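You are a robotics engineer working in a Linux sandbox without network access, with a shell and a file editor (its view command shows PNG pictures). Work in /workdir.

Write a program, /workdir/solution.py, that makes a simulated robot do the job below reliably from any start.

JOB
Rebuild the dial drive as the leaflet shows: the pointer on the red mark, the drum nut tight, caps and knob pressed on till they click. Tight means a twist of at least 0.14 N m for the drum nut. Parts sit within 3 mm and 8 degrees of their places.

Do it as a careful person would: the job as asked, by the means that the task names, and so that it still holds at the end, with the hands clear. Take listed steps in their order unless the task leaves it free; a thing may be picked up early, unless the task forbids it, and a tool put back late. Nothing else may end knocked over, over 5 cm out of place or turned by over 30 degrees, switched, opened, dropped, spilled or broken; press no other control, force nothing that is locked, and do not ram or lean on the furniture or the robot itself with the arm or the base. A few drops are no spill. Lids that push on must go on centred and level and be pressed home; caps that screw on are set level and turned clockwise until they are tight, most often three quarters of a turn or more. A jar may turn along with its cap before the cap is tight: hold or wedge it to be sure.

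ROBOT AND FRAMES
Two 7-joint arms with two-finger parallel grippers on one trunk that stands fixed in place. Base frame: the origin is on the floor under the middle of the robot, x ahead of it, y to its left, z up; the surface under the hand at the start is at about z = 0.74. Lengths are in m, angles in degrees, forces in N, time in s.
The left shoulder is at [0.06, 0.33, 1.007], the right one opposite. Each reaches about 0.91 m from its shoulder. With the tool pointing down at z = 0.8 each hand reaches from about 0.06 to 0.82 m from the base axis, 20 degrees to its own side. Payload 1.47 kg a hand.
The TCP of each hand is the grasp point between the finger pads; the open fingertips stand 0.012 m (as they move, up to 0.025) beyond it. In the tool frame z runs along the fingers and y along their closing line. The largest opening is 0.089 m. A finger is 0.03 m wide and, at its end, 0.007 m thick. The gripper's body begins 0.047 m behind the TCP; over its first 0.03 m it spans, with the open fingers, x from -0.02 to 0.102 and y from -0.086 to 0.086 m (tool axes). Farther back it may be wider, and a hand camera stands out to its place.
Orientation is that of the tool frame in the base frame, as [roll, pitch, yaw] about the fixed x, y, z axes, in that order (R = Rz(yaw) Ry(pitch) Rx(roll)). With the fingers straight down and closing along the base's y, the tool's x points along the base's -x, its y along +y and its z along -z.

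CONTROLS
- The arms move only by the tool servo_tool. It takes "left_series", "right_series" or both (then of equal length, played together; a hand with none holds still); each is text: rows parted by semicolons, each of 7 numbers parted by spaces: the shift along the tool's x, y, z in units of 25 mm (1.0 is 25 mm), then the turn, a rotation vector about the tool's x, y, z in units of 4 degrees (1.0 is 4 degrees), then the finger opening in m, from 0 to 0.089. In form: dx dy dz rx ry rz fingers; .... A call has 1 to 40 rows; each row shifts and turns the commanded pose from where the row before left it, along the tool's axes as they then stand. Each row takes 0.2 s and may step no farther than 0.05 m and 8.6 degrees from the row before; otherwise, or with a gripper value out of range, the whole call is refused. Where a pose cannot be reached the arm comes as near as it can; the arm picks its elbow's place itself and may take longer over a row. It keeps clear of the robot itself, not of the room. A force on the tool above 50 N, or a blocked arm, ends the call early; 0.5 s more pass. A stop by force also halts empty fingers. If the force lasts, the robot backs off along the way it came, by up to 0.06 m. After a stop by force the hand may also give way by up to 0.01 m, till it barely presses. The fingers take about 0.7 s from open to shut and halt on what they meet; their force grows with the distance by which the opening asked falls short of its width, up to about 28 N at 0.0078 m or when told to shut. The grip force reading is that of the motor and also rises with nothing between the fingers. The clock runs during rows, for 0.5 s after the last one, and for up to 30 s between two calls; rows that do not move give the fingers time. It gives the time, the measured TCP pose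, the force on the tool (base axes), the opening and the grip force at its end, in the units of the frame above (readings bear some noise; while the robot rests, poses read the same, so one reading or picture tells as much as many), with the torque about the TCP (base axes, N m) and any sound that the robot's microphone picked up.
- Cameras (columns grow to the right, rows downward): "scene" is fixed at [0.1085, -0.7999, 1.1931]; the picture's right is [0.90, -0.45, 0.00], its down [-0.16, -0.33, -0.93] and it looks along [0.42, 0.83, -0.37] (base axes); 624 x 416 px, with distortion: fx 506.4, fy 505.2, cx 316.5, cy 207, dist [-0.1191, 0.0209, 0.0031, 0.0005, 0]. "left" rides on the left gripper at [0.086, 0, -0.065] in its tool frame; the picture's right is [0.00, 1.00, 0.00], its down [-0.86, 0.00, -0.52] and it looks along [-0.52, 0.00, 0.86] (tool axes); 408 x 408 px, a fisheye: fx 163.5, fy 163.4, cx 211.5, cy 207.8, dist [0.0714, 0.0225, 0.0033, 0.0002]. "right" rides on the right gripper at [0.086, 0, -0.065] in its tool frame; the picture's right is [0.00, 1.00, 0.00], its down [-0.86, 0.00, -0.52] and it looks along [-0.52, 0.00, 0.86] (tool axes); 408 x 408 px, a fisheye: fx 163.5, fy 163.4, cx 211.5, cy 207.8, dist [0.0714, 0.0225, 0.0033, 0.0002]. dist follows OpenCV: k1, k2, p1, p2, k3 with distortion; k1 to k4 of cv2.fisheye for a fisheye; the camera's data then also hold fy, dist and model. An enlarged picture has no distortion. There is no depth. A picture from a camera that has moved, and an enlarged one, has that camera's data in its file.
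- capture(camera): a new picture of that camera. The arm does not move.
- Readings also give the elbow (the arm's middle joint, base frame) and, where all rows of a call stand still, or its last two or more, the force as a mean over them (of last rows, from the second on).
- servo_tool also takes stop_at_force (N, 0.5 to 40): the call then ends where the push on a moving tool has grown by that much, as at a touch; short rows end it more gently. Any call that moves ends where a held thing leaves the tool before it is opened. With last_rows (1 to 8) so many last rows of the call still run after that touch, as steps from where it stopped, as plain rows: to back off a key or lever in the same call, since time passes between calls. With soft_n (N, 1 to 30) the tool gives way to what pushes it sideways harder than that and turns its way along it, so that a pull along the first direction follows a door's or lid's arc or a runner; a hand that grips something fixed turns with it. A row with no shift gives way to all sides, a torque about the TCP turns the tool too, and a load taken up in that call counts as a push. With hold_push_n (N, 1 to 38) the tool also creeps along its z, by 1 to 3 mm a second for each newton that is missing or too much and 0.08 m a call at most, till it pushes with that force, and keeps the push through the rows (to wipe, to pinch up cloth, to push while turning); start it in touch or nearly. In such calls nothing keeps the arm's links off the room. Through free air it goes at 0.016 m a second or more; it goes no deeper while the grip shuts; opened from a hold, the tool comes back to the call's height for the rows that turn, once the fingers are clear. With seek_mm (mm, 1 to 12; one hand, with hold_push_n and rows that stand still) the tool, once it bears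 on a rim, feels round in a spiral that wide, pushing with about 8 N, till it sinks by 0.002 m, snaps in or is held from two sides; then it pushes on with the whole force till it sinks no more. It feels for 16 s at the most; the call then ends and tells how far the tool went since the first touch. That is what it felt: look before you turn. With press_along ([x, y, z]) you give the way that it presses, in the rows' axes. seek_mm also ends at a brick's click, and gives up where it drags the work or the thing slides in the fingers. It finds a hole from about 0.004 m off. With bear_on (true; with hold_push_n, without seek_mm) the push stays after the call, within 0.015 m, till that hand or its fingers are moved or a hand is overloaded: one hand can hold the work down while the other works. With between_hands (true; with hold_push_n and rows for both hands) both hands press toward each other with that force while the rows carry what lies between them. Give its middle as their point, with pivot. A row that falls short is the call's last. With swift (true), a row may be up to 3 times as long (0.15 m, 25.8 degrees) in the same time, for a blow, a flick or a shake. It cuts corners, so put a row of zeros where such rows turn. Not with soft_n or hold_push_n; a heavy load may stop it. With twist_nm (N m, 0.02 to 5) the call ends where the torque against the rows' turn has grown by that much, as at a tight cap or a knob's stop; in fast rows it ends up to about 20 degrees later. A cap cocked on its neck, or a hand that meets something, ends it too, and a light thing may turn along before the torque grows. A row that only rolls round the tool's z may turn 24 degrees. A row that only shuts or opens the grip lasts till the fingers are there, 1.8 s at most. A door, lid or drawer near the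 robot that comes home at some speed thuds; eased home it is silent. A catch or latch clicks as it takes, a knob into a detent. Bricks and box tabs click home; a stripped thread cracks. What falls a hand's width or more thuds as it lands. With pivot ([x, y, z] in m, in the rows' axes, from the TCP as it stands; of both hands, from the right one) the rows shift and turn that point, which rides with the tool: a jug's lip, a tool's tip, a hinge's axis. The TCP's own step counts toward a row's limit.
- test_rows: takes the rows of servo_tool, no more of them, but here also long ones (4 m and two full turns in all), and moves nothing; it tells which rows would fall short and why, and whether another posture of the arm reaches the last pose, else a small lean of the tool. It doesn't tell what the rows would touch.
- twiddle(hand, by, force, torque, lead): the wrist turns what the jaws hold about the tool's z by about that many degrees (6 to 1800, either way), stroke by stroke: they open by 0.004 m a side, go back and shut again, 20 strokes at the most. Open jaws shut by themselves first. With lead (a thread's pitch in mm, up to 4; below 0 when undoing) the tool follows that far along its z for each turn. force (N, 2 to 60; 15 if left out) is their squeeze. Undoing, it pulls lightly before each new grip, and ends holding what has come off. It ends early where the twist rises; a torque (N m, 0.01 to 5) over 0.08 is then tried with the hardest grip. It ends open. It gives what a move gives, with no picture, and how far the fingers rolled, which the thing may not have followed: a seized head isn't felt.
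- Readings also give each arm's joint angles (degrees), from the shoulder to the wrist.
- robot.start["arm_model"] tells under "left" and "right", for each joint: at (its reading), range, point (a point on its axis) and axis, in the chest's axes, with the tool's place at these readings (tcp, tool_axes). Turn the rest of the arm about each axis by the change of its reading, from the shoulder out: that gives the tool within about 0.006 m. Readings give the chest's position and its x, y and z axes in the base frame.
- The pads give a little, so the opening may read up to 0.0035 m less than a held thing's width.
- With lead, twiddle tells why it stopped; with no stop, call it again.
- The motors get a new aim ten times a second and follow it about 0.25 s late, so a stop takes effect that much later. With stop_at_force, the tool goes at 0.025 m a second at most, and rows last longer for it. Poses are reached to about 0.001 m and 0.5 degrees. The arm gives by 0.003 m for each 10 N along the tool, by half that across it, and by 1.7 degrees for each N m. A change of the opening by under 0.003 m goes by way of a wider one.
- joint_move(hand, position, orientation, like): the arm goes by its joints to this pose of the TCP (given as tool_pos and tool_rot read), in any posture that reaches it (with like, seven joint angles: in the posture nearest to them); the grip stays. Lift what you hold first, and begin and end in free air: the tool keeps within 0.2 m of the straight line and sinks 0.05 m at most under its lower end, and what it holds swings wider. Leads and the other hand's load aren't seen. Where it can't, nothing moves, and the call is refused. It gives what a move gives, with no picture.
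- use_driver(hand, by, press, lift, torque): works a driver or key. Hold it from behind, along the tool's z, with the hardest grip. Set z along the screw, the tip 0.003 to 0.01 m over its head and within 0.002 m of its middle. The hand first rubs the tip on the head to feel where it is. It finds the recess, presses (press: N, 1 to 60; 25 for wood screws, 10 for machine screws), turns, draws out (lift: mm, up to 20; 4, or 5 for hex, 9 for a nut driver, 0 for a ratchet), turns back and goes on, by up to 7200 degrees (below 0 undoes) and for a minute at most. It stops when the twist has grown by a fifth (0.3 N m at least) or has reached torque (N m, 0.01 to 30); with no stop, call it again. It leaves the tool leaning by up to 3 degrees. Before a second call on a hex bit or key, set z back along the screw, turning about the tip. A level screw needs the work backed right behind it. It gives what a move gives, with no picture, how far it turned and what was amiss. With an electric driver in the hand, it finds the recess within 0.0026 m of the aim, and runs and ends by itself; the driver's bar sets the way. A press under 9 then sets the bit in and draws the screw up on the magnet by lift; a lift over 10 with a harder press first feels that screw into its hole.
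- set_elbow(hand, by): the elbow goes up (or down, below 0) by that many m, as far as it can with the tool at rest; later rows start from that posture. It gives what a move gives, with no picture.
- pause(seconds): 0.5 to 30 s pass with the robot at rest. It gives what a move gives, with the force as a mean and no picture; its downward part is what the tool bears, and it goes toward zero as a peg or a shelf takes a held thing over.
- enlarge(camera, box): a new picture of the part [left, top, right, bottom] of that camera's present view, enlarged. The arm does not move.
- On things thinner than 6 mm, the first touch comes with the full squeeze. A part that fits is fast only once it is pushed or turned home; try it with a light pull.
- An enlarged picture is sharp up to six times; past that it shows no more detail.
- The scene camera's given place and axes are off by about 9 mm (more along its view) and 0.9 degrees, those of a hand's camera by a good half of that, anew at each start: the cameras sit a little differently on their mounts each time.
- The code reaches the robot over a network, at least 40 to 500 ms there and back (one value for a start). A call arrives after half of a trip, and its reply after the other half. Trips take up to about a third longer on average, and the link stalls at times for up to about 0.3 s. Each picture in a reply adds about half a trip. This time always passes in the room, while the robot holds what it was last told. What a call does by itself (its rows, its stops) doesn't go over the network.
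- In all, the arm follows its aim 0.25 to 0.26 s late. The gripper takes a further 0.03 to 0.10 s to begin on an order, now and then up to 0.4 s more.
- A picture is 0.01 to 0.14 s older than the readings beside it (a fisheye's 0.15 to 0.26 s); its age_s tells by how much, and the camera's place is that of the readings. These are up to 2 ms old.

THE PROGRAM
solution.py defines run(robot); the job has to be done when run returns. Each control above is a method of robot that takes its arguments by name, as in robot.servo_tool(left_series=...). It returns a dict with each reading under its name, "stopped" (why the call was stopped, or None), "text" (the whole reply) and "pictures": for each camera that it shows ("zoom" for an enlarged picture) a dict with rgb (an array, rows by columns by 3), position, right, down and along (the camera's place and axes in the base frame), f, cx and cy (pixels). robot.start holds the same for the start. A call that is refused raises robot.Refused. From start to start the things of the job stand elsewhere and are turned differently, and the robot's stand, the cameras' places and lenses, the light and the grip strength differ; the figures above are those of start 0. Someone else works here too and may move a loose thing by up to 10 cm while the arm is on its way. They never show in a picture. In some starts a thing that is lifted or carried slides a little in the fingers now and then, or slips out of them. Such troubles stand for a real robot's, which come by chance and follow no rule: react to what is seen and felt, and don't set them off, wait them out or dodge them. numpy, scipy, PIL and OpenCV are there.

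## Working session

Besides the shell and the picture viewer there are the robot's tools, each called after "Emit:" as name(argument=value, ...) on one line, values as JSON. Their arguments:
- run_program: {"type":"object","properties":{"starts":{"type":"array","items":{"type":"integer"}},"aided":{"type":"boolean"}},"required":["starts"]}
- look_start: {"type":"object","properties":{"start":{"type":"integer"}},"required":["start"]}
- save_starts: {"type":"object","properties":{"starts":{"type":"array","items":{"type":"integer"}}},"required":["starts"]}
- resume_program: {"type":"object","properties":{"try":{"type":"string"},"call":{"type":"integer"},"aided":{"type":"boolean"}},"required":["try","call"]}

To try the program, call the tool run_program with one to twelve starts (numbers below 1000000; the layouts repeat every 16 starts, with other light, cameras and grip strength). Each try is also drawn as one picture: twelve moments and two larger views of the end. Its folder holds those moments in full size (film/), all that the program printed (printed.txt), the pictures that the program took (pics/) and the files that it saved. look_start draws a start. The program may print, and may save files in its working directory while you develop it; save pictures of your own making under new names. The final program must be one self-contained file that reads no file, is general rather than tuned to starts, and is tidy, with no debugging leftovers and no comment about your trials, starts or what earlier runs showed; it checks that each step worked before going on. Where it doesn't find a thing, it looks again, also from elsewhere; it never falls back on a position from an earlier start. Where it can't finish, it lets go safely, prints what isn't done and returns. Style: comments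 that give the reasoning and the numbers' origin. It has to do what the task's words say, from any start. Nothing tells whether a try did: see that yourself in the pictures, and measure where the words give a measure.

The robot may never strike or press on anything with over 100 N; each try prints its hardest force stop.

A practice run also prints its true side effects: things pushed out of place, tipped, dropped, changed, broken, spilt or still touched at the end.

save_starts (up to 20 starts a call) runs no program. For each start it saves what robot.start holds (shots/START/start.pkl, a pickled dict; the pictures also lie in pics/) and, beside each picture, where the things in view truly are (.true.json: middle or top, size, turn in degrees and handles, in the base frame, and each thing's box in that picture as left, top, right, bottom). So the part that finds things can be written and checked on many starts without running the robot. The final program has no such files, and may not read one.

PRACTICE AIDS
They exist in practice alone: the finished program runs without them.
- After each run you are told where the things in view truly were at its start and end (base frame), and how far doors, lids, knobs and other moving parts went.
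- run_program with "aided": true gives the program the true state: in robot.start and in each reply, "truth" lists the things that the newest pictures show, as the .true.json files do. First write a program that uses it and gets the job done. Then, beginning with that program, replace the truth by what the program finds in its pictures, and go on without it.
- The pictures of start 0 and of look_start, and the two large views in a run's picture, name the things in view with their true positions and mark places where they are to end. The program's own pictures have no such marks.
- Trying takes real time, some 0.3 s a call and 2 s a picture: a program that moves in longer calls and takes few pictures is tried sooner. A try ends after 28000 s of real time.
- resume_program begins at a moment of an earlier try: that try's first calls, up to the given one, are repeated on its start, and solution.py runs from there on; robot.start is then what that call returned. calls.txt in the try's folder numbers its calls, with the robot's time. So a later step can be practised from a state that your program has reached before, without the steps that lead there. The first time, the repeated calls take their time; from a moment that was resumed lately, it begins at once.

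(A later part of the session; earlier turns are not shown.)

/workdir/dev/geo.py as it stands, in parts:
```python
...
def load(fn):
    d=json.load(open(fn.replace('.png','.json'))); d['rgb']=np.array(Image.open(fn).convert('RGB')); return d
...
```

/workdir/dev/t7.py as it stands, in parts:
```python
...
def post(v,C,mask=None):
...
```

View /workdir/pics/m.png

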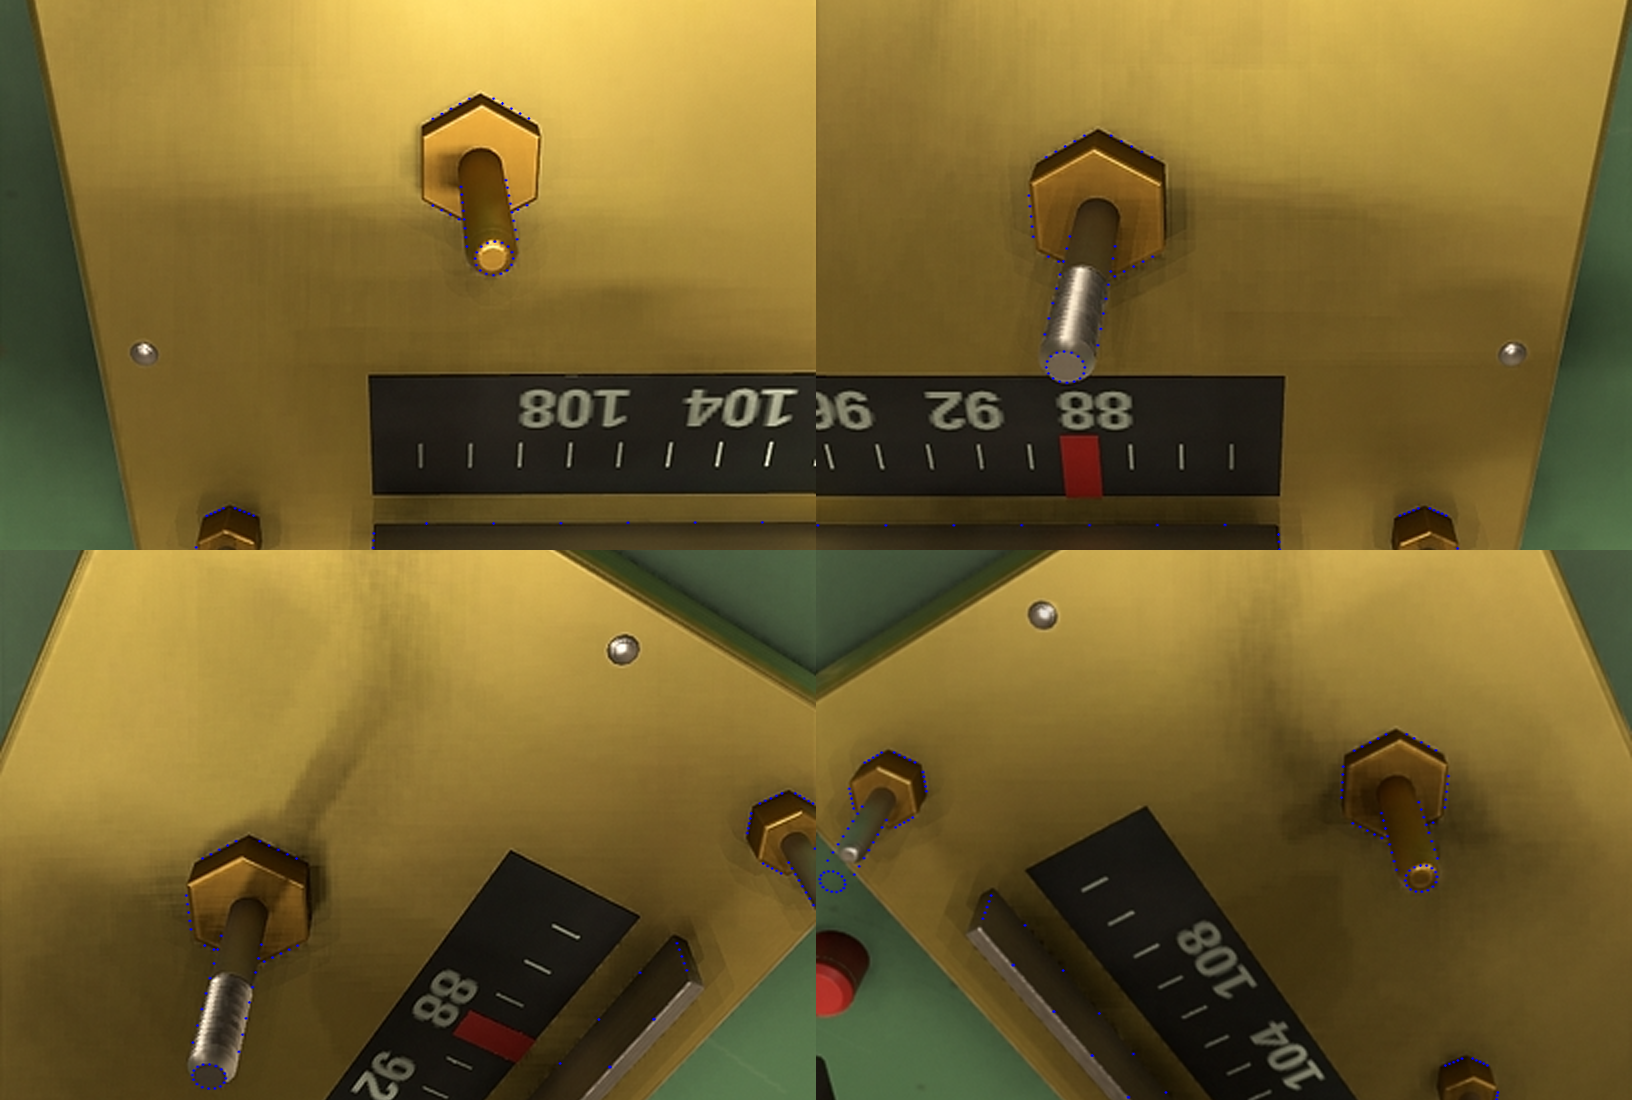

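```bash
cd /workdir
mkdir -p dev/src; cat > dev/src/10_core.py <<'EOF'
import math

import cv2
import numpy as np
from scipy.ndimage import gaussian_filter, map_coordinates
from scipy.optimize import least_squares
from scipy.spatial.transform import Rotation

MM = 0.001
UP = np.array([0.0, 0.0, 1.0])


class Trouble(Exception):
    """A step did not work out; the message says which and how."""


# ---------------------------------------------------------------- frames (4 x 4 matrices)

def shift(x=0.0, y=0.0, z=0.0):
    frame = np.eye(4)
    frame[:3, 3] = x, y, z
    return frame


def turn(axis, degrees):
    frame = np.eye(4)
    frame[:3, :3] = Rotation.from_rotvec(np.radians(degrees) * np.asarray(axis, float)).as_matrix()
    return frame


def turn_x(degrees):
    return turn((1, 0, 0), degrees)


def turn_y(degrees):
    return turn((0, 1, 0), degrees)


def turn_z(degrees):
    return turn((0, 0, 1), degrees)


def nudge(six):
    """The frame of a shift (m) and a rotation vector (rad)."""
    frame = shift(*six[:3])
    frame[:3, :3] = cv2.Rodrigues(np.asarray(six[3:], float))[0]
    return frame


def inv(frame):
    out = np.eye(4)
    out[:3, :3] = frame[:3, :3].T
    out[:3, 3] = -frame[:3, 3] @ frame[:3, :3]
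    return out


def apply(frame, points):
    return np.asarray(points) @ frame[:3, :3].T + frame[:3, 3]


def rotvec(frame):
    return Rotation.from_matrix(frame[:3, :3]).as_rotvec()


def between(a, b, share):
    """The frame that lies this share of the way from a to b."""
    out = a @ nudge(np.r_[0, 0, 0, share * rotvec(inv(a) @ b)])
    out[:3, 3] = (1 - share) * a[:3, 3] + share * b[:3, 3]
    return out


def apart(a, b):
    """Distance (m) and angle (degrees) between two frames."""
    return np.linalg.norm(a[:3, 3] - b[:3, 3]), np.degrees(np.linalg.norm(rotvec(inv(a) @ b)))


def heading(vector):
    return math.degrees(math.atan2(vector[1], vector[0]))


def tilt(frame):
    """Degrees between the frame's z and straight up."""
    return math.degrees(math.acos(np.clip(frame[2, 2], -1, 1)))


def wrap(degrees):
    return (degrees + 180) % 360 - 180


def unit(vectors):
    return vectors / (np.linalg.norm(vectors, axis=-1, keepdims=True) + 1e-12)


EOF
cat > dev/src/20_arm.py <<'EOF'
# ---------------------------------------------------------------- the arms

OPEN = 0.089
FINGERS_DOWN = turn_y(180)
# The hand camera in the tool frame, as the robot's description gives it.
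CAMERA = shift(0.086, 0, -0.065) @ turn_y(-31.1) @ turn_z(90)


def fingertip(gap):
    """How far the fingertips stand beyond the TCP.  The fingers swing on 55 mm links; touching the
    board gave 12.3 mm when open, 21.2 mm at a gap of 60 mm and 25.4 mm at 20 mm."""
    return math.sqrt(0.055 ** 2 - (gap / 2 - 0.009) ** 2) - 0.0297


def hand_frame(point, yaw, lean=0.0):
    """Fingers down at this point.  At yaw 0 the camera is on the robot's side of the fingers; a
    positive lean points the fingers away from the camera's side."""
    return shift(*point) @ turn_z(yaw) @ turn_y(-lean) @ FINGERS_DOWN


class Arm:
    def __init__(self, robot, side):
        self.robot, self.side = robot, side
        self.sign = 1 if side == "left" else -1
        self.shoulder = np.add(robot.start["chest position"], robot.start["arm_model"][side]["point"][0])
        self.mount = np.eye(4)  # from the camera's given place to its true one
        self.gap_asked = OPEN
        self.note(robot.start)
        self.aim = self.pose  # rows count from the commanded pose, so it is tracked here

    def note(self, reply):
        self.reply = reply
        self.pose = shift(*reply[self.side + "_tool_pos"])
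        self.pose[:3, :3] = Rotation.from_euler("xyz", reply[self.side + "_tool_rot"], degrees=True).as_matrix()
        self.gap = reply[self.side + "_finger_gap"]
        self.force = np.array(reply[self.side + "_wrist_force"])
        self.torque = np.array(reply[self.side + "_torque"])
        self.at_rest = False
        return reply

    def bearing(self, point):
        return heading(np.asarray(point)[:2] - self.shoulder[:2])

    def roll(self, frame):
        """The wrist's roll, 0 to 360 degrees.  Its end stops lie at 5 and 355 degrees, where the camera
        points back at the shoulder."""
        return self.sign * (heading(frame[:3, 1]) - 90 - self.bearing(frame[:3, 3])) % 360

    def yaw_for(self, point, roll):
        return self.bearing(point) + self.sign * roll

    def stretch(self, frame):
        """Distance from the shoulder to the wrist, which the arm model puts 0.247 m behind the TCP and
        0.076 m off the tool's axis.  The straight arm spans 0.649 m."""
        x, y, z = apply(inv(frame), self.shoulder)
        return math.hypot(math.hypot(x, y) - 0.076, z + 0.247)

    def play(self, frames, hold=0, **options):
        """Run one row for each frame and `hold` still rows; returns the reply."""
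        frames = list(frames)
        frames += [frames[-1] if frames else self.aim] * hold
        for first in range(0, len(frames), 40):
            rows, chunk = [], frames[first:first + 40]
            for before, after in zip([self.aim] + chunk, chunk):
                step = inv(before) @ after
                rows.append([*step[:3, 3] / 0.025, *np.degrees(rotvec(step)) / 4, self.gap_asked])
            text = ";".join(" ".join(f"{value:.5f}" for value in row) for row in rows)
            self.note(self.robot.servo_tool(**{self.side + "_series": text}, **options))
            self.aim = chunk[-1]
            distance, angle = apart(self.aim, self.pose)
            if self.reply["stopped"] or options or distance > 4 * MM or angle > 2:
                self.resync(chunk[-1])
            if self.reply["stopped"]:
                break
        return self.reply

    def resync(self, wanted):
        """After a call that ended by itself, the commanded pose is where the tool is."""
        self.aim = self.pose

    def path(self, start, goal, step):
        distance, angle = apart(start, goal)
        count = max(1, math.ceil(distance / step), math.ceil(angle / 8))
        return [between(start, goal, (k + 1) / count) for k in range(count)]

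    def line(self, goal, step=0.03, hold=0, **options):
        return self.play(self.path(self.aim, goal, step), hold, **options)

    def swing(self, start, goal, step):
        """A straight path whose wrist roll goes the way that has no end stop in it."""
        rolls = self.roll(start), self.roll(goal)
        leans = [inv(turn_z(heading(f[:3, 1]) - 90)) @ shift(*-f[:3, 3]) @ f for f in (start, goal)]
        count = max(1, math.ceil(apart(start, goal)[0] / step))
        while True:
            frames = []
            for share in np.arange(1, count + 1) / count:
                point = (1 - share) * start[:3, 3] + share * goal[:3, 3]
                yaw = self.yaw_for(point, (1 - share) * rolls[0] + share * rolls[1])
                frames.append(shift(*point) @ turn_z(yaw) @ between(*leans, share))
            if all(apart(a, b)[1] < 8.2 for a, b in zip([start] + frames, frames)):
                return frames
            count += 1

    def travel(self, goal, height, step=0.04):
        """Straight up to the height, across, and straight down to the goal."""
        lifted = shift(z=max(0.0, height - self.aim[2, 3])) @ self.aim
        above = shift(z=max(0.0, height - goal[2, 3])) @ goal
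        frames = self.path(self.aim, lifted, step) if lifted[2, 3] > self.aim[2, 3] + MM else []
        frames += self.swing(lifted, above, step)
        if above[2, 3] > goal[2, 3] + MM:
            frames += [above] + self.path(above, goal, 0.6 * step)
        self.play(frames)
        if self.reply["stopped"] or apart(self.pose, goal)[0] > 6 * MM:
            raise Trouble(f"the {self.side} arm did not get to {goal[:3, 3].round(3)}: {self.reply['stopped']}")

    def home_in(self, goal, within=0.4 * MM, tries=5):
        """The joints stick by about 0.6 mm at the tool, so correct by the reading until the tool is
        over the goal."""
        for _ in range(tries):
            miss = goal[:3, 3] - self.pose[:3, 3]
            if np.linalg.norm(miss[:2]) < within:
                break
            self.play([shift(*0.8 * miss) @ self.aim], hold=1)

    def fingers(self, gap):
        self.gap_asked = float(np.clip(gap, 0, OPEN))
        return self.play([], hold=2)

    def rest(self):
        """A picture is up to 0.26 s older than its pose, so the arm has to have come to rest first."""
        if not self.at_rest:
            self.note(self.robot.pause(seconds=0.6))
            self.at_rest = True

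    def reset_posture(self, goal):
        """Go by the joints to the plain elbow-up posture, which is far from all joint limits."""
        like = [-self.sign * self.bearing(goal[:3, 3]), -10, 0, 125, 0, 65, self.roll(goal) - 180]
        angles = Rotation.from_matrix(goal[:3, :3]).as_euler("xyz", degrees=True)
        self.note(self.robot.joint_move(hand=self.side, position=goal[:3, 3].tolist(),
                                        orientation=angles.tolist(), like=like))
        self.aim = goal if apart(goal, self.pose)[0] < 3 * MM else self.pose

    def look(self, point, radius):
        """An enlarged picture of the ball of this radius round the point."""
        self.rest()
        lens = self.robot.start["pictures"][self.side]
        x, y, z = apply(inv(self.pose @ CAMERA @ self.mount), point)
        off_axis = math.atan2(math.hypot(x, y), z)
        bent = off_axis * (1 + sum(k * off_axis ** (2 * n + 2) for n, k in enumerate(lens["dist"])))
        middle = np.array([lens["cx"], lens["cy"]]) + lens["f"] * bent * unit(np.array([x, y]))
        # A sixth of the picture is the most that an enlargement resolves.
        size = min(lens["rgb"].shape[:2])
        half = int(np.clip(lens["f"] * math.atan(radius / math.hypot(x, y, z)), size / 12, size / 4))
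        u, v = np.clip(middle, half, size - half).astype(int).tolist()
        reply = self.robot.enlarge(camera=self.side, box=[u - half, v - half, u + half, v + half])
        return View(reply["pictures"]["zoom"], self)

    def frame_to_see(self, point, distance, roll, lean=0.0):
        """The hand frame that puts the point in the middle of the camera's picture."""
        frame = hand_frame(point, self.yaw_for(point, roll), lean)
        return frame @ shift(*-apply(CAMERA, (0, 0, distance)))


EOF
cat > dev/src/30_view.py <<'EOF'
# ---------------------------------------------------------------- pictures

class View:
    """An enlarged (so undistorted) picture of a hand camera."""

    def __init__(self, picture, arm):
        self.arm, self.hand, self.gap = arm, arm.pose, arm.gap
        self.rgb = picture["rgb"]
        self.f, self.middle = picture["f"], np.array([picture["cx"], picture["cy"]])
        self.given = shift(*picture["position"])
        axes = np.array([picture["right"], picture["down"], picture["along"]]).T
        self.given[:3, :3] = Rotation.from_matrix(axes).as_matrix()
        # Logarithms make an edge as strong in shadow as in glare; the 15 keeps grain in the dark down.
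        self.tone = gaussian_filter(np.log(self.rgb.astype(np.float32) + 15), (0.7, 0.7, 0))

    @property
    def pose(self):
        return self.given @ self.arm.mount

    def project(self, points, pose=None):
        local = apply(inv(self.pose if pose is None else pose), points)
        return self.middle + self.f * local[..., :2] / np.maximum(local[..., 2:], 1e-3)

    def holds(self, pixels, margin=3):
        return ((pixels > margin) & (pixels < np.array(self.rgb.shape[1::-1]) - 1 - margin)).all(-1)

    def sample(self, image, pixels):
        flat = pixels.reshape(-1, pixels.shape[-2], 2).astype(np.float32)
        values = cv2.remap(image, flat[..., 0], flat[..., 1], cv2.INTER_LINEAR, borderMode=cv2.BORDER_REPLICATE)
        return values.reshape(pixels.shape[:-1] + image.shape[2:])

    def behind_hand(self, points):
        """Which points the fingers or the gripper's body hide."""
        eye, points = apply(inv(self.hand), self.pose[:3, 3]), apply(inv(self.hand), points)
        tip, side = fingertip(self.gap), self.gap / 2
        hidden = crosses_box(eye, points, (-0.04, -0.09, -0.2), (0.03, 0.09, -0.042))
        for sign in (-1, 1):
            for thickness, end in ((0.009, tip + MM), (0.018, tip - 0.018), (0.045, tip - 0.045)):
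                low, high = sorted((sign * (side - 0.5 * MM), sign * (side + thickness)))
                hidden |= crosses_box(eye, points, (-0.0165, low, -0.06), (0.0165, high, end))
        return hidden

    def across(self, points, tangents, pose=None):
        """Where edge points lie in the picture, and the edges' normals there."""
        pixels = self.project(points, pose)
        along = unit(self.project(points + 1e-4 * tangents, pose) - pixels)
        return pixels, np.stack([along[..., 1], -along[..., 0]], -1)

    def profiles(self, pixels, normals, reach):
        """Tones along each normal at half-pixel steps, averaged over 3 pixels along the edge."""
        steps = np.arange(-2 * reach - 3, 2 * reach + 4) / 2
        line = pixels[:, None] + normals[:, None] * steps[:, None]
        along = (normals[:, ::-1] * (1, -1))[:, None]
        return sum(self.sample(self.tone, line + k * along) for k in (-1, 0, 1)) / 3, steps[3:-3]


def crosses_box(eye, points, low, high):
    """Whether the lines of sight from the eye to the points pass through the box."""
    way = points - eye
    way = np.where(abs(way) < 1e-9, 1e-9, way)
    a, b = (np.array(low) - eye) / way, (np.array(high) - eye) / way
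    enter, leave = np.minimum(a, b).max(-1), np.maximum(a, b).min(-1)
    return (enter < leave) & (enter < 1) & (leave > 0)


def peaks(response, steps, weights=1.0):
    """Place (finer than a step) and height of each row's best peak; the height is 0 where there is none."""
    inner = response[:, 1:-1]
    is_peak = (inner >= response[:, :-2]) & (inner > response[:, 2:])
    best = np.where(is_peak, (response * weights)[:, 1:-1], -np.inf).argmax(1) + 1
    rows = np.arange(len(best))
    before, height, after = (response[rows, best + k] for k in (-1, 0, 1))
    fine = np.clip(0.5 * (before - after) / np.minimum(before - 2 * height + after, -1e-9), -1, 1)
    return steps[best] + 0.5 * fine, np.where(is_peak.any(1), height, 0.0)


EOF
cat > dev/src/40_chassis.py <<'EOF'
# ---------------------------------------------------------------- the chassis
# Its frame lies in the middle of the plate's top: x runs along the dial toward the high numbers, y toward
# the rail.  All sizes were measured by triangulation from twenty close pictures.

TABLE_Z = 0.74  # a first guess only; the calibration measures the real height
BOARD_THICK, PLATE_THICK = 0.011, 0.020
BOARD_HALF = np.array([0.165, 0.28])
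PLATE_HALF = np.array([0.130, 0.061])
DIAL_HALF_LENGTH, DIAL_Y = 0.088, (0.011, 0.035)
DIAL_MIDDLE = np.array([0.0, 0.023, 0.0])
RAIL_Y, RAIL_HEIGHT = 0.043, 0.012


class Post:
    def __init__(self, name, x, y, collar, seat, radius, top):
        """In mm: place, corner radius and height of the hexagonal collar, radius and height of the pin."""
        self.name, self.foot = name, np.array([x, y, 0]) * MM
        self.collar, self.seat, self.radius, self.top = collar * MM, seat * MM, radius * MM, top * MM


AXLES = [Post("axle at the dial's low end", -112, 43, 5.7, 6, 2, 22),
         Post("middle axle", 8, -9, 5.7, 6, 2, 22),
         Post("axle at the dial's high end", 112, 43, 5.7, 6, 2, 22)]
DRUM_SHAFT = Post("drum shaft", -62, -19, 10.2, 6, 3, 40)
DRIVE_SHAFT = Post("drive shaft", 72, -25, 9.2, 4, 3, 29)
POSTS = AXLES + [DRUM_SHAFT, DRIVE_SHAFT]


def dial_marks():
    """Points and tangents of the black dial's border (clockwise) and of its white ticks (every 8 mm),
    and which of them are ticks."""
    half, (near, far) = DIAL_HALF_LENGTH, DIAL_Y
    marks = []
    for x in np.linspace(-0.97, 0.97, 44) * half:
        marks += [(x, far, 1, 0, 0), (x, near, -1, 0, 0)]
    for y in np.linspace(near + 2 * MM, far - 2 * MM, 10):
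        marks += [(-half, y, 0, 1, 0), (half, y, 0, -1, 0)]
    marks += [(x * MM, y * MM, 0, 1, 1) for x in range(-80, 81, 8) for y in (25.5, 28.2)]
    marks = np.array(marks)
    zero = np.zeros(len(marks))
    return np.c_[marks[:, :2], zero], np.c_[marks[:, 2:4], zero], marks[:, 4] > 0


DIAL_POINTS, DIAL_TANGENTS, DIAL_TICKS = dial_marks()


def match_dial(view, chassis, reach, pose=None):
    """Find the dial's marks within `reach` pixels of where they are expected.
    Returns the marks found (chassis frame), their pixels and their normals."""
    points = apply(chassis, DIAL_POINTS)
    pixels, normals = view.across(points, DIAL_TANGENTS @ chassis[:3, :3].T, pose)
    tones, steps = view.profiles(pixels, normals, reach)
    light = tones[..., :2].mean(-1)
    border = light[:, 5:-1] - light[:, 1:-5]  # the brass outside is lighter than the dial
    tick = light[:, 3:-3] - np.maximum(light[:, :-6], light[:, 6:])
    offset, strength = peaks(np.where(DIAL_TICKS[:, None], tick, border), steps)
    good = (strength > 0.08) & view.holds(pixels) & ~view.behind_hand(points)
    return DIAL_POINTS[good], (pixels + normals * offset[:, None])[good], normals[good]


def dial_misfit(view, chassis, match, pose=None):
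    points, pixels, normals = match
    return ((view.project(apply(chassis, points), pose) - pixels) * normals).sum(1)


def dial_picture(x, y):
    """How the middle of the chassis looks from above at these places, as darkness and redness."""
    dial = (abs(x) < DIAL_HALF_LENGTH) & (y > DIAL_Y[0]) & (y < DIAL_Y[1])
    rail = (abs(x) < DIAL_HALF_LENGTH) & (abs(y - RAIL_Y) < 3 * MM)
    plate = (abs(x) < PLATE_HALF[0]) & (abs(y) < PLATE_HALF[1])
    return np.dstack([plate & ~dial & ~rail, dial]).astype(np.float32)


def search_dial(view, middle, span, yaws, cell):
    """Try the chassis at these yaws within `span` of the middle, on the picture redrawn as from above.
    Returns the best correlation and its frame."""
    half = PLATE_HALF + 0.01
    model = dial_picture(*np.meshgrid(np.arange(-half[0], half[0], cell), np.arange(-half[1], half[1], cell)))
    model -= model.mean((0, 1))
    grid = np.dstack(np.meshgrid(np.arange(-half[0] - span, half[0] + span, cell),
                                 np.arange(-half[1] - span, half[1] + span, cell), [0.0]))
    red, green, blue = np.moveaxis(view.tone, -1, 0)
    brass = np.clip(np.minimum(3 * (red - green) + 0.6, 3 * (green - blue) - 0.9), 0, 1)
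    brass = np.maximum(brass, view.rgb[..., :2].min(-1) > 245)  # glare bleaches the brass
    light = (red + green) / 2
    dark = np.clip(2 * (cv2.morphologyEx(light, cv2.MORPH_CLOSE, np.ones((61, 61))) - light), 0, 1) * (1 - brass)
    looks = np.dstack([brass, dark]).astype(np.float32)
    best = (-1.0, None)
    for yaw in yaws:
        frame = shift(*middle) @ turn_z(yaw)
        points = apply(frame, grid)
        pixels = view.project(points)
        above = view.sample(looks, pixels)
        above[~view.holds(pixels, 0)] = 0.3
        score = cv2.matchTemplate(above, model, cv2.TM_CCORR) / (model ** 2).sum()
        row, column = np.unravel_index(score.argmax(), score.shape)
        if score[row, column] > best[0]:
            best = (float(score[row, column]), frame @ shift(column * cell - span, row * cell - span))
    return best


def lock_on_dial(view, chassis):
    """Fit the camera's pose to the dial, from a guess good to about 2 mm.  Returns the marks that agree."""
    six = np.zeros(6)
    stiffness = np.repeat([30.0, 15.0], 3)  # holds what a partly seen dial leaves open
    pixel = np.linalg.norm(view.pose[:3, 3] - chassis[:3, 3]) / view.f
    for reach in (max(3, round(3 * MM / pixel)), 4, 3, 2):
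        match = match_dial(view, chassis, reach, view.pose @ nudge(six))
        if len(match[0]) < 30:
            return None

        def misfit(six):
            return np.r_[dial_misfit(view, chassis, match, view.pose @ nudge(six)), stiffness * six]

        six = least_squares(misfit, six, loss="cauchy", f_scale=reach / 5, x_scale=MM, max_nfev=12).x
    good = abs(misfit(six)[:-6]) < 0.6
    return tuple(item[good] for item in match) if good.sum() >= 40 else None


def calibrate(chassis, sightings):
    """Solve for the chassis and the cameras' mounts together, from (view, match) pairs.  The pictures differ
    in roll and lean, which tells a camera's error from the chassis's place."""
    arms = list({view.arm.side: view.arm for view, _ in sightings}.values())

    def unpack(x):
        return chassis @ nudge(np.r_[x[:3], 0, 0, x[3]]), dict(zip(arms, map(nudge, x[4:].reshape(-1, 6))))

    def misfit(x):
        frame, mounts = unpack(x)
        # A view's marks share its pose error, so each view counts alike however many it has.
        rows = [dial_misfit(view, frame, match, view.given @ mounts[view.arm]) * 10 / math.sqrt(len(match[0]))
                for view, match in sightings]
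        # The mounts are off by about 5 mm and 0.5 degrees, as the robot's description says.
        return np.concatenate(rows + [x[4:] / np.tile(np.repeat([5 * MM, 0.009], 3), len(arms))])

    start = np.concatenate([np.zeros(4)] + [np.r_[arm.mount[:3, 3], rotvec(arm.mount)] for arm in arms])
    frame, mounts = unpack(least_squares(misfit, start, loss="soft_l1", x_scale=MM).x)
    for arm, mount in mounts.items():
        arm.mount = mount
    return frame, [np.median(abs(dial_misfit(view, frame, match))) for view, match in sightings]


EOF
cat > dev/build.sh <<'EOF'
#!/bin/bash
# build.sh [driver]: concatenates src (and a dev driver that overrides run)
cd /workdir/dev; cat src/*.py > lib.py; cat lib.py $1 > ../solution.py; python3 -m py_compile ../solution.py
EOF
chmod +x dev/build.sh; dev/build.sh
cat > dev/off.py <<'EOF'
"""offline helpers"""
import json,glob,pickle,time,sys
import numpy as np, cv2
from PIL import Image
from lib import *
np.set_printoptions(precision=2,suppress=True,linewidth=200)
class FakeArm:
    def __init__(s,side): s.side=side; s.mount=np.eye(4); s.pose=np.eye(4); s.gap=.089
def loadview(fn,arm):
    d=json.load(open(fn.replace('.png','.json'))); d['rgb']=np.array(Image.open(fn).convert('RGB'))
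    v=View(d,arm); v.hand=v.given@inv(CAMERA); return v
def sheet(ims,cols,fn='/workdir/pics/m.png',sz=None):
    if sz: ims=[cv2.resize(i,(sz,sz*i.shape[0]//i.shape[1]),interpolation=cv2.INTER_AREA) for i in ims]
    ims=list(ims)+[np.zeros_like(ims[0])]*(-len(ims)%cols)
    Image.fromarray(np.vstack([np.hstack(ims[i:i+cols]) for i in range(0,len(ims),cols)])).save(fn)
def dots(im,px,col=(0,0,255),r=1.0,k=1):
    for u in px:
        if np.all(abs(u)<3000): cv2.circle(im,tuple(((u*k+(k-1)/2)*16).astype(int).tolist()),int(r*16),col,-1,cv2.LINE_AA,4)
EOF
cat > dev/t8.py <<'EOF'
from off import *
fs=sorted(glob.glob('../runs/008_start2/pics/*zoom.png'))
A=[FakeArm('right'),FakeArm('left')]
V=[loadview(f,A[i//10]) for i,f in enumerate(fs)]
ch=shift(.53,.03,.771)@turn_z(-93)
S=[]
for v in V:
    t=time.time()
    sc,fr=search_dial(v,ch[:3,3],.025,heading(ch[:3,0])+np.arange(-6,6.1,1),.001)
    t1=time.time()
    m=lock_on_dial(v,fr)
    if m: S.append((v,m)); ch,e=calibrate(fr if len(S)==1 else ch,S)
    print(round(sc,2),fr[:2,3]*1000,round(heading(fr[:3,0]),1),m and len(m[0]),ch[:3,3]*1000,v.arm.mount[:3,3]*1000,np.degrees(rotvec(v.arm.mount)),round(t1-t,2),round(time.time()-t1,2))
print(np.array(e))
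EOF
cd dev; python3 t8.py
```

```text
0.63 [532.  32.] -90.0 108 [518.16  22.44 763.7 ] [-0. -0. -0.] [ 3.83 -2.08 -0.35] 0.21 0.1
0.64 [517.15  23.43] -89.6 103 [524.52  21.02 770.28] [ 0.01 11.87 -2.21] [ 4.62 -2.45 -0.24] 0.19 0.09
0.6 [526.52  21.03] -89.7 106 [520.95  18.22 769.74] [-0.33  3.94 -2.36] [ 3.43 -3.05 -0.14] 0.19 0.09
0.72 [530.83  23.44] -88.7 147 [516.55  31.54 767.23] [13.57 -1.85 -0.8 ] [ 3.18 -3.19 -0.32] 0.19 0.08
0.71 [520.93  40.36] -92.4 148 [521.22  35.53 770.51] [-1.42 -5.33  5.63] [0.51 0.22 0.16] 0.19 0.09
0.8 [522.22  35.52] -90.4 148 [521.14  35.44 770.5 ] [-0.36 -5.66  6.18] [ 0.42 -0.1   0.09] 0.24 0.07
0.33 [522.14  35.44] -90.3 61 [520.93  35.53 770.41] [-1.66 -6.32  6.91] [ 0.27  0.23 -0.44] 0.23 0.09
0.33 [521.93  35.53] -89.7 59 [520.85  35.53 770.44] [-1.08 -7.37  7.35] [-0.01  0.06 -0.21] 0.21 0.08
0.38 [521.85  35.53] -89.9 69 [520.9   35.47 770.51] [-1.18 -7.25  7.38] [ 0.01  0.07 -0.16] 0.19 0.07
0.32 [521.9   35.47] -90.0 58 [520.8   35.43 770.44] [-0.82 -7.64  7.44] [-0.07 -0.05 -0.14] 0.2 0.08
0.69 [521.82  34.45] -89.0 147 [520.8   35.43 770.44] [-0.45  0.09 -5.93] [ 0.12 -0.03  0.47] 0.15 0.12
0.6 [520.8   35.43] -90.0 148 [520.81  35.43 770.73] [-0.36  1.74 -6.31] [ 0.46 -0.05  0.47] 0.13 0.08
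0.65 [521.81  35.43] -90.0 140 [520.8   35.43 770.67] [-0.25  2.56 -6.29] [ 0.68 -0.07  0.46] 0.14 0.09
0.74 [521.8   35.43] -90.0 147 [520.82  35.47 770.71] [ 0.71  2.44 -6.39] [ 0.65 -0.28  0.5 ] 0.19 0.1
0.73 [521.82  35.47] -90.0 147 [520.82  35.47 770.72] [ 0.66  2.51 -6.45] [ 0.68 -0.27  0.51] 0.19 0.09
0.74 [521.82  35.47] -90.0 148 [520.9   35.51 770.78] [ 0.86  2.94 -6.37] [ 0.76 -0.3   0.5 ] 0.18 0.15
0.36 [521.9   35.51] -90.0 67 [520.94  35.56 770.83] [-0.43  2.3  -6.15] [0.58 0.02 0.5 ] 0.2 0.16
0.35 [522.94  35.6 ] -89.0 66 [520.93  35.56 770.83] [-0.36  2.2  -6.1 ] [0.56 0.   0.51] 0.19 0.12
0.33 [520.93  35.56] -91.0 63 [520.92  35.58 770.82] [-0.4   2.03 -6.12] [0.52 0.01 0.51] 0.22 0.12
0.43 [521.92  34.58] -90.0 86 [520.9   35.62 770.83] [-0.36  2.02 -6.03] [0.52 0.02 0.48] 0.25 0.13
[0.21 0.15 0.54 0.25 0.06 0.16 0.52 0.32 0.38 0.56 0.13 0.27 0.17 0.1  0.11 0.29 0.21 0.14 0.12 0.33]
```

```bash
cd /workdir/dev; python3 - <<'EOF'
s=open('src/40_chassis.py').read()
s=s.replace("""    good = (strength > 0.08) & view.holds(pixels) & ~view.behind_hand(points)
""","""    good = (strength > 0.08) & view.holds(pixels) & ~view.behind_hand(points)
    if reach > 3:  # a far search would take one tick for the next
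        good &= ~DIAL_TICKS
""")
s=s.replace("for reach in (max(3, round(3 * MM / pixel)), 4, 3, 2):","for reach in (round(5 * MM / pixel), round(3 * MM / pixel), 4, 3, 2):")
s=s.replace("if len(match[0]) < 30:","if len(match[0]) < 25:")
open('src/40_chassis.py','w').write(s)
EOF
./build.sh; python3 t8.py | head -6
cat > d_common.py <<'EOF'

import pickle, time
np.set_printoptions(precision=2,suppress=True,linewidth=200)
def truth(reply,name): return [t for t in reply['truth'] if name in t['name']]
def park(a,first=False):
    p=(0.36,a.sign*0.42,1.02); g=hand_frame(p,a.yaw_for(p,40))
    if first: a.reset_posture(g)
    else: a.travel(g,0.92)
def calib(a,ch,S):
    for roll,lean,dist in ((30,0,.21),(30,-22,.2),(90,0,.2),(150,0,.21),(60,15,.21)):
        T=apply(ch,DIAL_MIDDLE)
        g=a.frame_to_see(T,dist,roll,lean)
        for _ in range(20):
            if a.stretch(g)<.62: break
            g=shift(*unit((a.shoulder-g[:3,3])*(1,1,0))*.01)@g
        a.travel(g,.88); v=a.look(T,.1)
        sc,fr=search_dial(v,ch[:3,3],.025,heading(ch[:3,0])+np.arange(-6,6.1,1),.001)
        m=lock_on_dial(v,fr)
        if m: S.append((v,m)); ch,e=calibrate(fr if len(S)==1 else ch,S)
    print('calib',ch[:3,3]*1000,heading(ch[:3,0]),a.mount[:3,3]*1000,np.degrees(rotvec(a.mount)),np.array(e))
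    return ch
def show(a,tag):
    r=a.reply
    print(tag,'t%.1f'%r['clock'],a.pose[:3,3]*1000,'F',a.force,'T',a.torque,'gap',a.gap,r[a.side+'_gripper_force'],(r['stopped'] or '')[:150],{k:v for k,v in r.items() if not k.startswith(('left','right','chest')) and k not in('text','truth','pictures','clock','stopped')})
EOF
cat d_common.py > d_phys.py; cat >> d_phys.py <<'EOF'
def run(robot):
    L,R=Arm(robot,'left'),Arm(robot,'right')
    T=robot.start
    t=truth(T,'chassis')[0]; ch=shift(*t['centre'][:2],.771)@turn_z(t['yaw'])
    park(L,True); park(R,True)
    a=R; ch=calib(a,ch,[])
    z0=ch[2,3]-.02
    def pick(name,near,width,lift,yaw=None):
        t=min(truth(T,name),key=lambda t:np.linalg.norm(np.array(t['centre'][:2])-near))
        p=np.r_[t['centre'][:2],z0+lift+fingertip(width)]
        if yaw is None: yaw=a.yaw_for(p,30)
        a.gap_asked=width+.02
        g=hand_frame(p,yaw); a.travel(shift(z=.01)@g,.86); a.line(g,.005,hold=1); a.home_in(g)
        a.fingers(0); show(a,'grip '+name)
        zg=a.pose[2,3]-z0
        a.line(shift(z=.05)@a.aim)
        a.look(apply(a.pose,(0,0,.02)),.03)
        return zg
    def put(post,zg,seat,f=5,off=(0,0)):
        p=apply(ch,post.foot); g=hand_frame(p+[*off,post.top+zg+.004],a.yaw_for(p,30))
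        a.travel(g,.87); a.home_in(g,.0003); a.look(apply(a.pose,(0,0,.03)),.04); show(a,'over')
        print('  miss',(a.pose-g)[:3,3]*1000)
        a.line(shift(z=seat-post.top-.004-.003)@a.aim,.002,stop_at_force=f); show(a,'down')
        print('  bottom at',(a.pose[2,3]-zg-ch[2,3])*1000)
        a.look(apply(a.pose,(0,0,.02)),.03)
    def release(w,zg):
        a.fingers(w+.014); a.line(shift(z=.04)@a.aim,.01); a.look(apply(a.pose,(0,0,.06)),.03)
    def press(zg,fs):
        for f in fs:
            a.play([],hold=8,hold_push_n=f); show(a,'push %d'%f); print('  bottom at',(a.pose[2,3]-zg-ch[2,3])*1000)
    zg=pick('pulley',(.4,-.03),.023,.0015); put(AXLES[1],zg,.006); release(.023,zg)
    zg=pick('cap',(.6,0.1),.013,.003); put(AXLES[1],zg,.015); press(zg,(8,14,20,28)); release(.013,zg)
    zg=pick('drum',(.38,-.22),.022,.011); put(DRUM_SHAFT,zg,.006); release(.022,zg)
    zg=pick('flywheel',(.4,0),.048,.003); put(DRIVE_SHAFT,zg,.004); release(.048,zg)
    zg=pick('knob',(.4,0),.032,.006); put(DRIVE_SHAFT,zg,.016); press(zg,(8,14,20,28)); release(.032,zg)
    zg=pick('nut',(.4,0),.022,.003); put(DRUM_SHAFT,zg,.026,3)
    for k in range(3):
        a.note(robot.twiddle(hand=a.side,by=1800,force=20,torque=.2,lead=1.0)); a.aim=a.pose; show(a,'twiddle'); print(a.reply['text'][:400]);print('  bottom at',(a.pose[2,3]-zg-ch[2,3])*1000)
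        a.look(apply(a.pose,(0,0,.02)),.03)
        if a.reply['stopped']: break
    release(.022,zg)
    park(a)
EOF
./build.sh d_phys.py
```

```text
0.63 [532.  32.] -90.0 104 [518.47  31.86 763.77] [ 0. -0. -0.] [ 3.74 -0.08 -0.05] 0.17 0.08
0.65 [517.48  32.86] -90.2 98 [524.07  30.98 770.17] [ 0.01 11.23 -2.82] [ 4.57 -0.25 -0.29] 0.16 0.09
0.6 [526.07  31.98] -89.9 106 [521.42  23.55 770.1 ] [-0.38  4.31 -2.95] [ 3.38 -1.86 -0.  ] 0.15 0.08
0.72 [527.33  28.65] -89.0 147 [517.    31.93 767.48] [11.54 -1.9  -0.72] [ 3.03 -2.71 -0.36] 0.16 0.07
0.71 [521.2   39.83] -91.4 148 [521.09  35.67 770.44] [-1.71 -5.82  6.13] [0.4  0.28 0.08] 0.15 0.09
0.8 [522.09  34.66] -90.3 148 [521.04  35.52 770.44] [-0.71 -6.06  6.48] [ 0.33 -0.02  0.03] 0.15 0.07
```

Emit:
run_program(starts=[6], aided=true)

```text
start 6: the program crashed; ended at 60 s after 36 calls; force stops 0; side effects: none; picture: runs/009_start6/film.png
truly, at the start (base frame, m): dial drive chassis middle [0.52, -0.009, 0.781], turned -92.0 degrees; nylon pulley middle [0.414, -0.031, 0.755], turned -104.0 degrees; nylon pulley middle [0.319, -0.077, 0.755], turned -136.0 degrees; nylon pulley middle [0.617, 0.255, 0.755], turned -141.0 degrees; cord drum middle [0.384, -0.226, 0.761], turned -101.0 degrees; zinc flywheel middle [0.56, -0.191, 0.758], turned 175.0 degrees; orange pointer middle [0.323, 0.005, 0.759], turned -164.0 degrees; red axle cap middle [0.354, 0.197, 0.757], turned 162.0 degrees; red axle cap middle [0.641, 0.103, 0.757], turned 118.0 degrees; red axle cap middle [0.503, 0.229, 0.757], turned 108.0 degrees; drum nut middle [0.388, -0.134, 0.757], turned 94.0 degrees; black drive knob middle [0.617, -0.022, 0.761], turned -105.0 degrees; green job board middle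 [0.484, -0.008, 0.745], turned -92.0 degrees; blue t-shirt middle [0.522, 0.438, 0.788]; wash basket middle [0.5, 0.43, 0.765], turned -180.0 degrees; dial drive leaflet middle [0.816, -0.006, 0.873], turned -99.0 degrees
truly, at the end (base frame, m): dial drive chassis middle [0.52, -0.009, 0.781], turned -92.0 degrees; nylon pulley middle [0.511, -0.017, 0.781], turned -113.0 degrees; nylon pulley middle [0.319, -0.077, 0.755], turned -136.0 degrees; nylon pulley middle [0.617, 0.255, 0.755], turned -141.0 degrees; cord drum middle [0.384, -0.226, 0.761], turned -101.0 degrees; zinc flywheel middle [0.56, -0.191, 0.758], turned 175.0 degrees; orange pointer middle [0.323, 0.005, 0.759], turned -164.0 degrees; red axle cap middle [0.354, 0.197, 0.757], turned 162.0 degrees; red axle cap middle [0.641, 0.103, 0.757], turned 118.0 degrees; red axle cap middle [0.503, 0.229, 0.757], turned 108.0 degrees; drum nut middle [0.388, -0.134, 0.757], turned 94.0 degrees; black drive knob middle [0.617, -0.022, 0.761], turned -105.0 degrees; dial drive leaflet middle [0.816, -0.006, 0.873], turned -99.0 degrees; green job board middle [0.484, -0.008, 0.745], turned -92.0 degrees; blue t-shirt middle [0.522, 0.438, 0.788]; wash basket middle [0.5, 0.43, 0.765], turned -180.0 degrees
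calib [519.73  -9.19 771.17] -91.97631921328939 [0.11 0.18 0.51] [-0.24  0.49  0.05] [0.15 0.28 0.26 0.23 0.09]
grip pulley t38.8 [413.9 -31.7 778.1] F [0.6 0.3 0.6] T [-0.02  0.02 -0.01] gap 0.0226 28.1  {}
over t46.0 [510.2 -16.9 824.6] F [-1.   0.4 -0.2] T [ 0.04  0.02 -0.03] gap 0.0226 27.9  {}
  miss [-0.26 -0.03  0.5 ]
down t50.2 [511. -17. 804.] F [1.1 0.2 0.7] T [ 0.04  0.03 -0.01] gap 0.0226 28.2 stopped in row 12 (right hand): the force on the tool changed by as much as was asked; the commanded pose now lies on the row's line, as far along as  {'stopped in row 12 (right hand)': "the force on the tool changed by as much as was asked; the commanded pose now lies on the row's line, as far along as the tool got"}
  bottom at 5.900000000000016
Traceback (most recent call last):
  File "solution.py", line 532, in run
    zg=pick('cap',(.6,0.1),.013,.003); put(AXLES[1],zg,.015); press(zg,(8,14,20,28)); release(.013,zg)
  File "solution.py", line 513, in pick
    g=hand_frame(p,yaw); a.travel(shift(z=.01)@g,.86); a.line(g,.005,hold=1); a.home_in(g)
                         ~~~~~~~~^^^^^^^^^^^^^^^^^^^^
  File "solution.py", line 207, in travel
    raise Trouble(f"the {self.side} arm did not get to {goal[:3, 3].round(3)}: {self.reply['stopped']}")
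<run_path>.Trouble: the right arm did not get to [0.64 0.1  0.79]: None
```

```bash
cd /workdir; cut -c1-330 runs/009_start6/printed.txt | head -50
```

```text
calib [519.73  -9.19 771.17] -91.97631921328939 [0.11 0.18 0.51] [-0.24  0.49  0.05] [0.15 0.28 0.26 0.23 0.09]
grip pulley t38.8 [413.9 -31.7 778.1] F [0.6 0.3 0.6] T [-0.02  0.02 -0.01] gap 0.0226 28.1  {}
over t46.0 [510.2 -16.9 824.6] F [-1.   0.4 -0.2] T [ 0.04  0.02 -0.03] gap 0.0226 27.9  {}
  miss [-0.26 -0.03  0.5 ]
down t50.2 [511. -17. 804.] F [1.1 0.2 0.7] T [ 0.04  0.03 -0.01] gap 0.0226 28.2 stopped in row 12 (right hand): the force on the tool changed by as much as was asked; the commanded pose now lies on the row's line, as far along as  {'stopped in row 12 (right hand)': "the force on the tool changed by as much as was asked; the co
  bottom at 5.900000000000016
Traceback (most recent call last):
  File "solution.py", line 532, in run
    zg=pick('cap',(.6,0.1),.013,.003); put(AXLES[1],zg,.015); press(zg,(8,14,20,28)); release(.013,zg)
  File "solution.py", line 513, in pick
    g=hand_frame(p,yaw); a.travel(shift(z=.01)@g,.86); a.line(g,.005,hold=1); a.home_in(g)
                         ~~~~~~~~^^^^^^^^^^^^^^^^^^^^
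  File "solution.py", line 207, in travel
    raise Trouble(f"the {self.side} arm did not get to {goal[:3, 3].round(3)}: {self.reply['stopped']}")
<run_path>.Trouble: the right arm did not get to [0.64 0.1  0.79]: None
```

```bash
cd /workdir/dev; sed -i "s/pick('cap',(.6,0.1)/pick('cap',(.35,0.2)/" d_phys.py; sed -i "s/not k.startswith(('left','right','chest'))/not k.startswith(('left','right','chest','stopped'))/; s/\[:150\]/[:70]/" d_common.py d_phys.py; ./build.sh d_phys.py
```

```text
(no output)
```

Emit:
run_program(starts=[6], aided=true)

```text
start 6: the program ran to its end; ended at 412 s after 162 calls; force stops 0; side effects: none; picture: runs/010_start6/film.png
truly, at the start (base frame, m): dial drive chassis middle [0.52, -0.009, 0.781], turned -92.0 degrees; nylon pulley middle [0.414, -0.031, 0.755], turned -104.0 degrees; nylon pulley middle [0.319, -0.077, 0.755], turned -136.0 degrees; nylon pulley middle [0.617, 0.255, 0.755], turned -141.0 degrees; cord drum middle [0.384, -0.226, 0.761], turned -101.0 degrees; zinc flywheel middle [0.56, -0.191, 0.758], turned 175.0 degrees; orange pointer middle [0.323, 0.005, 0.759], turned -164.0 degrees; red axle cap middle [0.354, 0.197, 0.757], turned 162.0 degrees; red axle cap middle [0.641, 0.103, 0.757], turned 118.0 degrees; red axle cap middle [0.503, 0.229, 0.757], turned 108.0 degrees; drum nut middle [0.388, -0.134, 0.757], turned 94.0 degrees; black drive knob middle [0.617, -0.022, 0.761], turned -105.0 degrees; green job board middle [0.484, -0.008, 0.745], turned -92.0 degrees; blue t-shirt middle [0.522, 0.438, 0.788]; wash basket middle [0.5, 0.43, 0.765], turned -180.0 degrees; dial drive leaflet middle [0.816, -0.006, 0.873], turned -99.0 degrees
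truly, at the end (base frame, m): dial drive chassis middle [0.52, -0.009, 0.781], turned -92.0 degrees; nylon pulley middle [0.511, -0.017, 0.781], turned -124.0 degrees; nylon pulley middle [0.32, -0.077, 0.755], turned -136.0 degrees; nylon pulley middle [0.618, 0.255, 0.755], turned -141.0 degrees; cord drum middle [0.504, 0.053, 0.787], turned -78.0 degrees; zinc flywheel middle [0.493, -0.08, 0.782], turned -169.0 degrees; orange pointer middle [0.323, 0.005, 0.759], turned -164.0 degrees; red axle cap middle [0.511, -0.017, 0.792], turned 121.0 degrees; red axle cap middle [0.641, 0.103, 0.757], turned 118.0 degrees; red axle cap middle [0.503, 0.229, 0.757], turned 108.0 degrees; drum nut middle [0.504, 0.053, 0.803], turned 81.0 degrees; black drive knob middle [0.493, -0.08, 0.799], turned -102.0 degrees; blue t-shirt middle [0.522, 0.438, 0.788]; folded blue t-shirt middle [0.484, -0.464, 0.769], turned -89.0 degrees; folded blue t-shirt middle [0.501, -0.459, 0.749], turned -91.0 degrees; wash basket middle [0.5, 0.43, 0.765], turned -180.0 degrees
6] gap 0.0312 28.2  {}
  bottom at 22.799999999999933
push 20 t206.2 [492.8 -80.1 825. ] F [-3.4 -1.2 19.4] T [-0.15  0.09 -0.04] gap 0.0312 27.5  {}
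  bottom at 22.799999999999933
push 28 t208.7 [493.2 -80.3 824.1] F [-7.7 -3.7 28.6] T [-0.15  0.17 -0.03] gap 0.0312 27.5  {}
  bottom at 21.90000000000003
grip nut t223.2 [ 388.2 -134.2  779.1] F [-0.5 -0.3 -0.3] T [0.03 0.   0.01] gap 0.0221 27.9  {}
over t232.2 [502.5  53.4 842.4] F [-0.7 -0.5 -1.5] T [0.03 0.05 0.01] gap 0.0221 27.6  {}
  miss [-0.22 -0.11 -0.7 ]
down t235.2 [503.2  53.2 831.1] F [ 0.6  0.6 -1.4] T [0.02 0.01 0.02] gap 0.0221 28.1 stopped in row 8 (right hand): the force on the tool changed by as muc {}
  bottom at 31.99999999999992
twiddle t299.2 [503.9  53.2 828.1] F [ 0.  -0.2  0.1] T [0.01 0.   0.  ] gap 0.0339 0.1  {'fingers rolled': 1210.0, 'strokes': 7}
clock: 299.2
left_tool_pos: [0.36, 0.4201, 1.02]
left_tool_rot: [-180.0, -0.1, -123.4]
left_wrist_force: [0.0, 0.2, 0.0]
left_mean force: [-0.12, 0.03, 0.06]
left_torque: [-0.03, -0.04, 0.02]
left_finger_gap: 0.0888
left_gripper_force: 0.0
left_joint angles: [-11.7, -32.6, -4.0, 137.8, -2.2, 74.8, -137.9]
left_elbow: [-0.0496, 0.3107, 1.2809]
right_tool_pos: [0.5039, 0.0532, 0.8281]
right_tool_rot
  bottom at 28.999999999999915
twiddle t373.1 [504.6  53.8 826.2] F [ 0.5 -0.3  0.2] T [-0.03  0.    0.02] gap 0.0339 0.1 the twist at the wrist rose to the torque asked for {'fingers rolled': 958.0, 'strokes': 8}
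clock: 373.1
left_tool_pos: [0.36, 0.4201, 1.02]
left_tool_rot: [-180.0, -0.1, -123.4]
left_wrist_force: [0.3, 0.0, 0.0]
left_mean force: [0.01, -0.13, -0.11]
left_torque: [-0.04, -0.02, 0.01]
left_finger_gap: 0.0888
left_gripper_force: 0.2
left_joint angles: [-11.6, -32.6, -4.1, 137.8, -2.2, 74.8, -137.9]
left_elbow: [-0.0519, 0.3103, 1.2845]
right_tool_pos: [0.5046, 0.0538, 0.8262]
right_tool_ro
  bottom at 27.100000000000012
twiddle t400.4 [504.4  53.6 826. ] F [0.2 0.3 0.6] T [-0.01  0.04  0.03] gap 0.0327 0.1 the twist at the wrist rose to the torque asked for {'fingers rolled': 180.0, 'strokes': 4}
clock: 400.4
left_tool_pos: [0.36, 0.4201, 1.02]
left_tool_rot: [-180.0, -0.1, -123.4]
left_wrist_force: [0.3, -0.3, 0.6]
left_mean force: [-0.09, 0.02, -0.07]
left_torque: [0.0, -0.01, 0.03]
left_finger_gap: 0.0888
left_gripper_force: 0.1
left_joint angles: [-11.6, -32.7, -4.1, 137.8, -2.2, 74.8, -137.9]
left_elbow: [-0.0519, 0.3103, 1.2845]
right_tool_pos: [0.5044, 0.0536, 0.826]
right_tool_rot:
  bottom at 26.899999999999924
```

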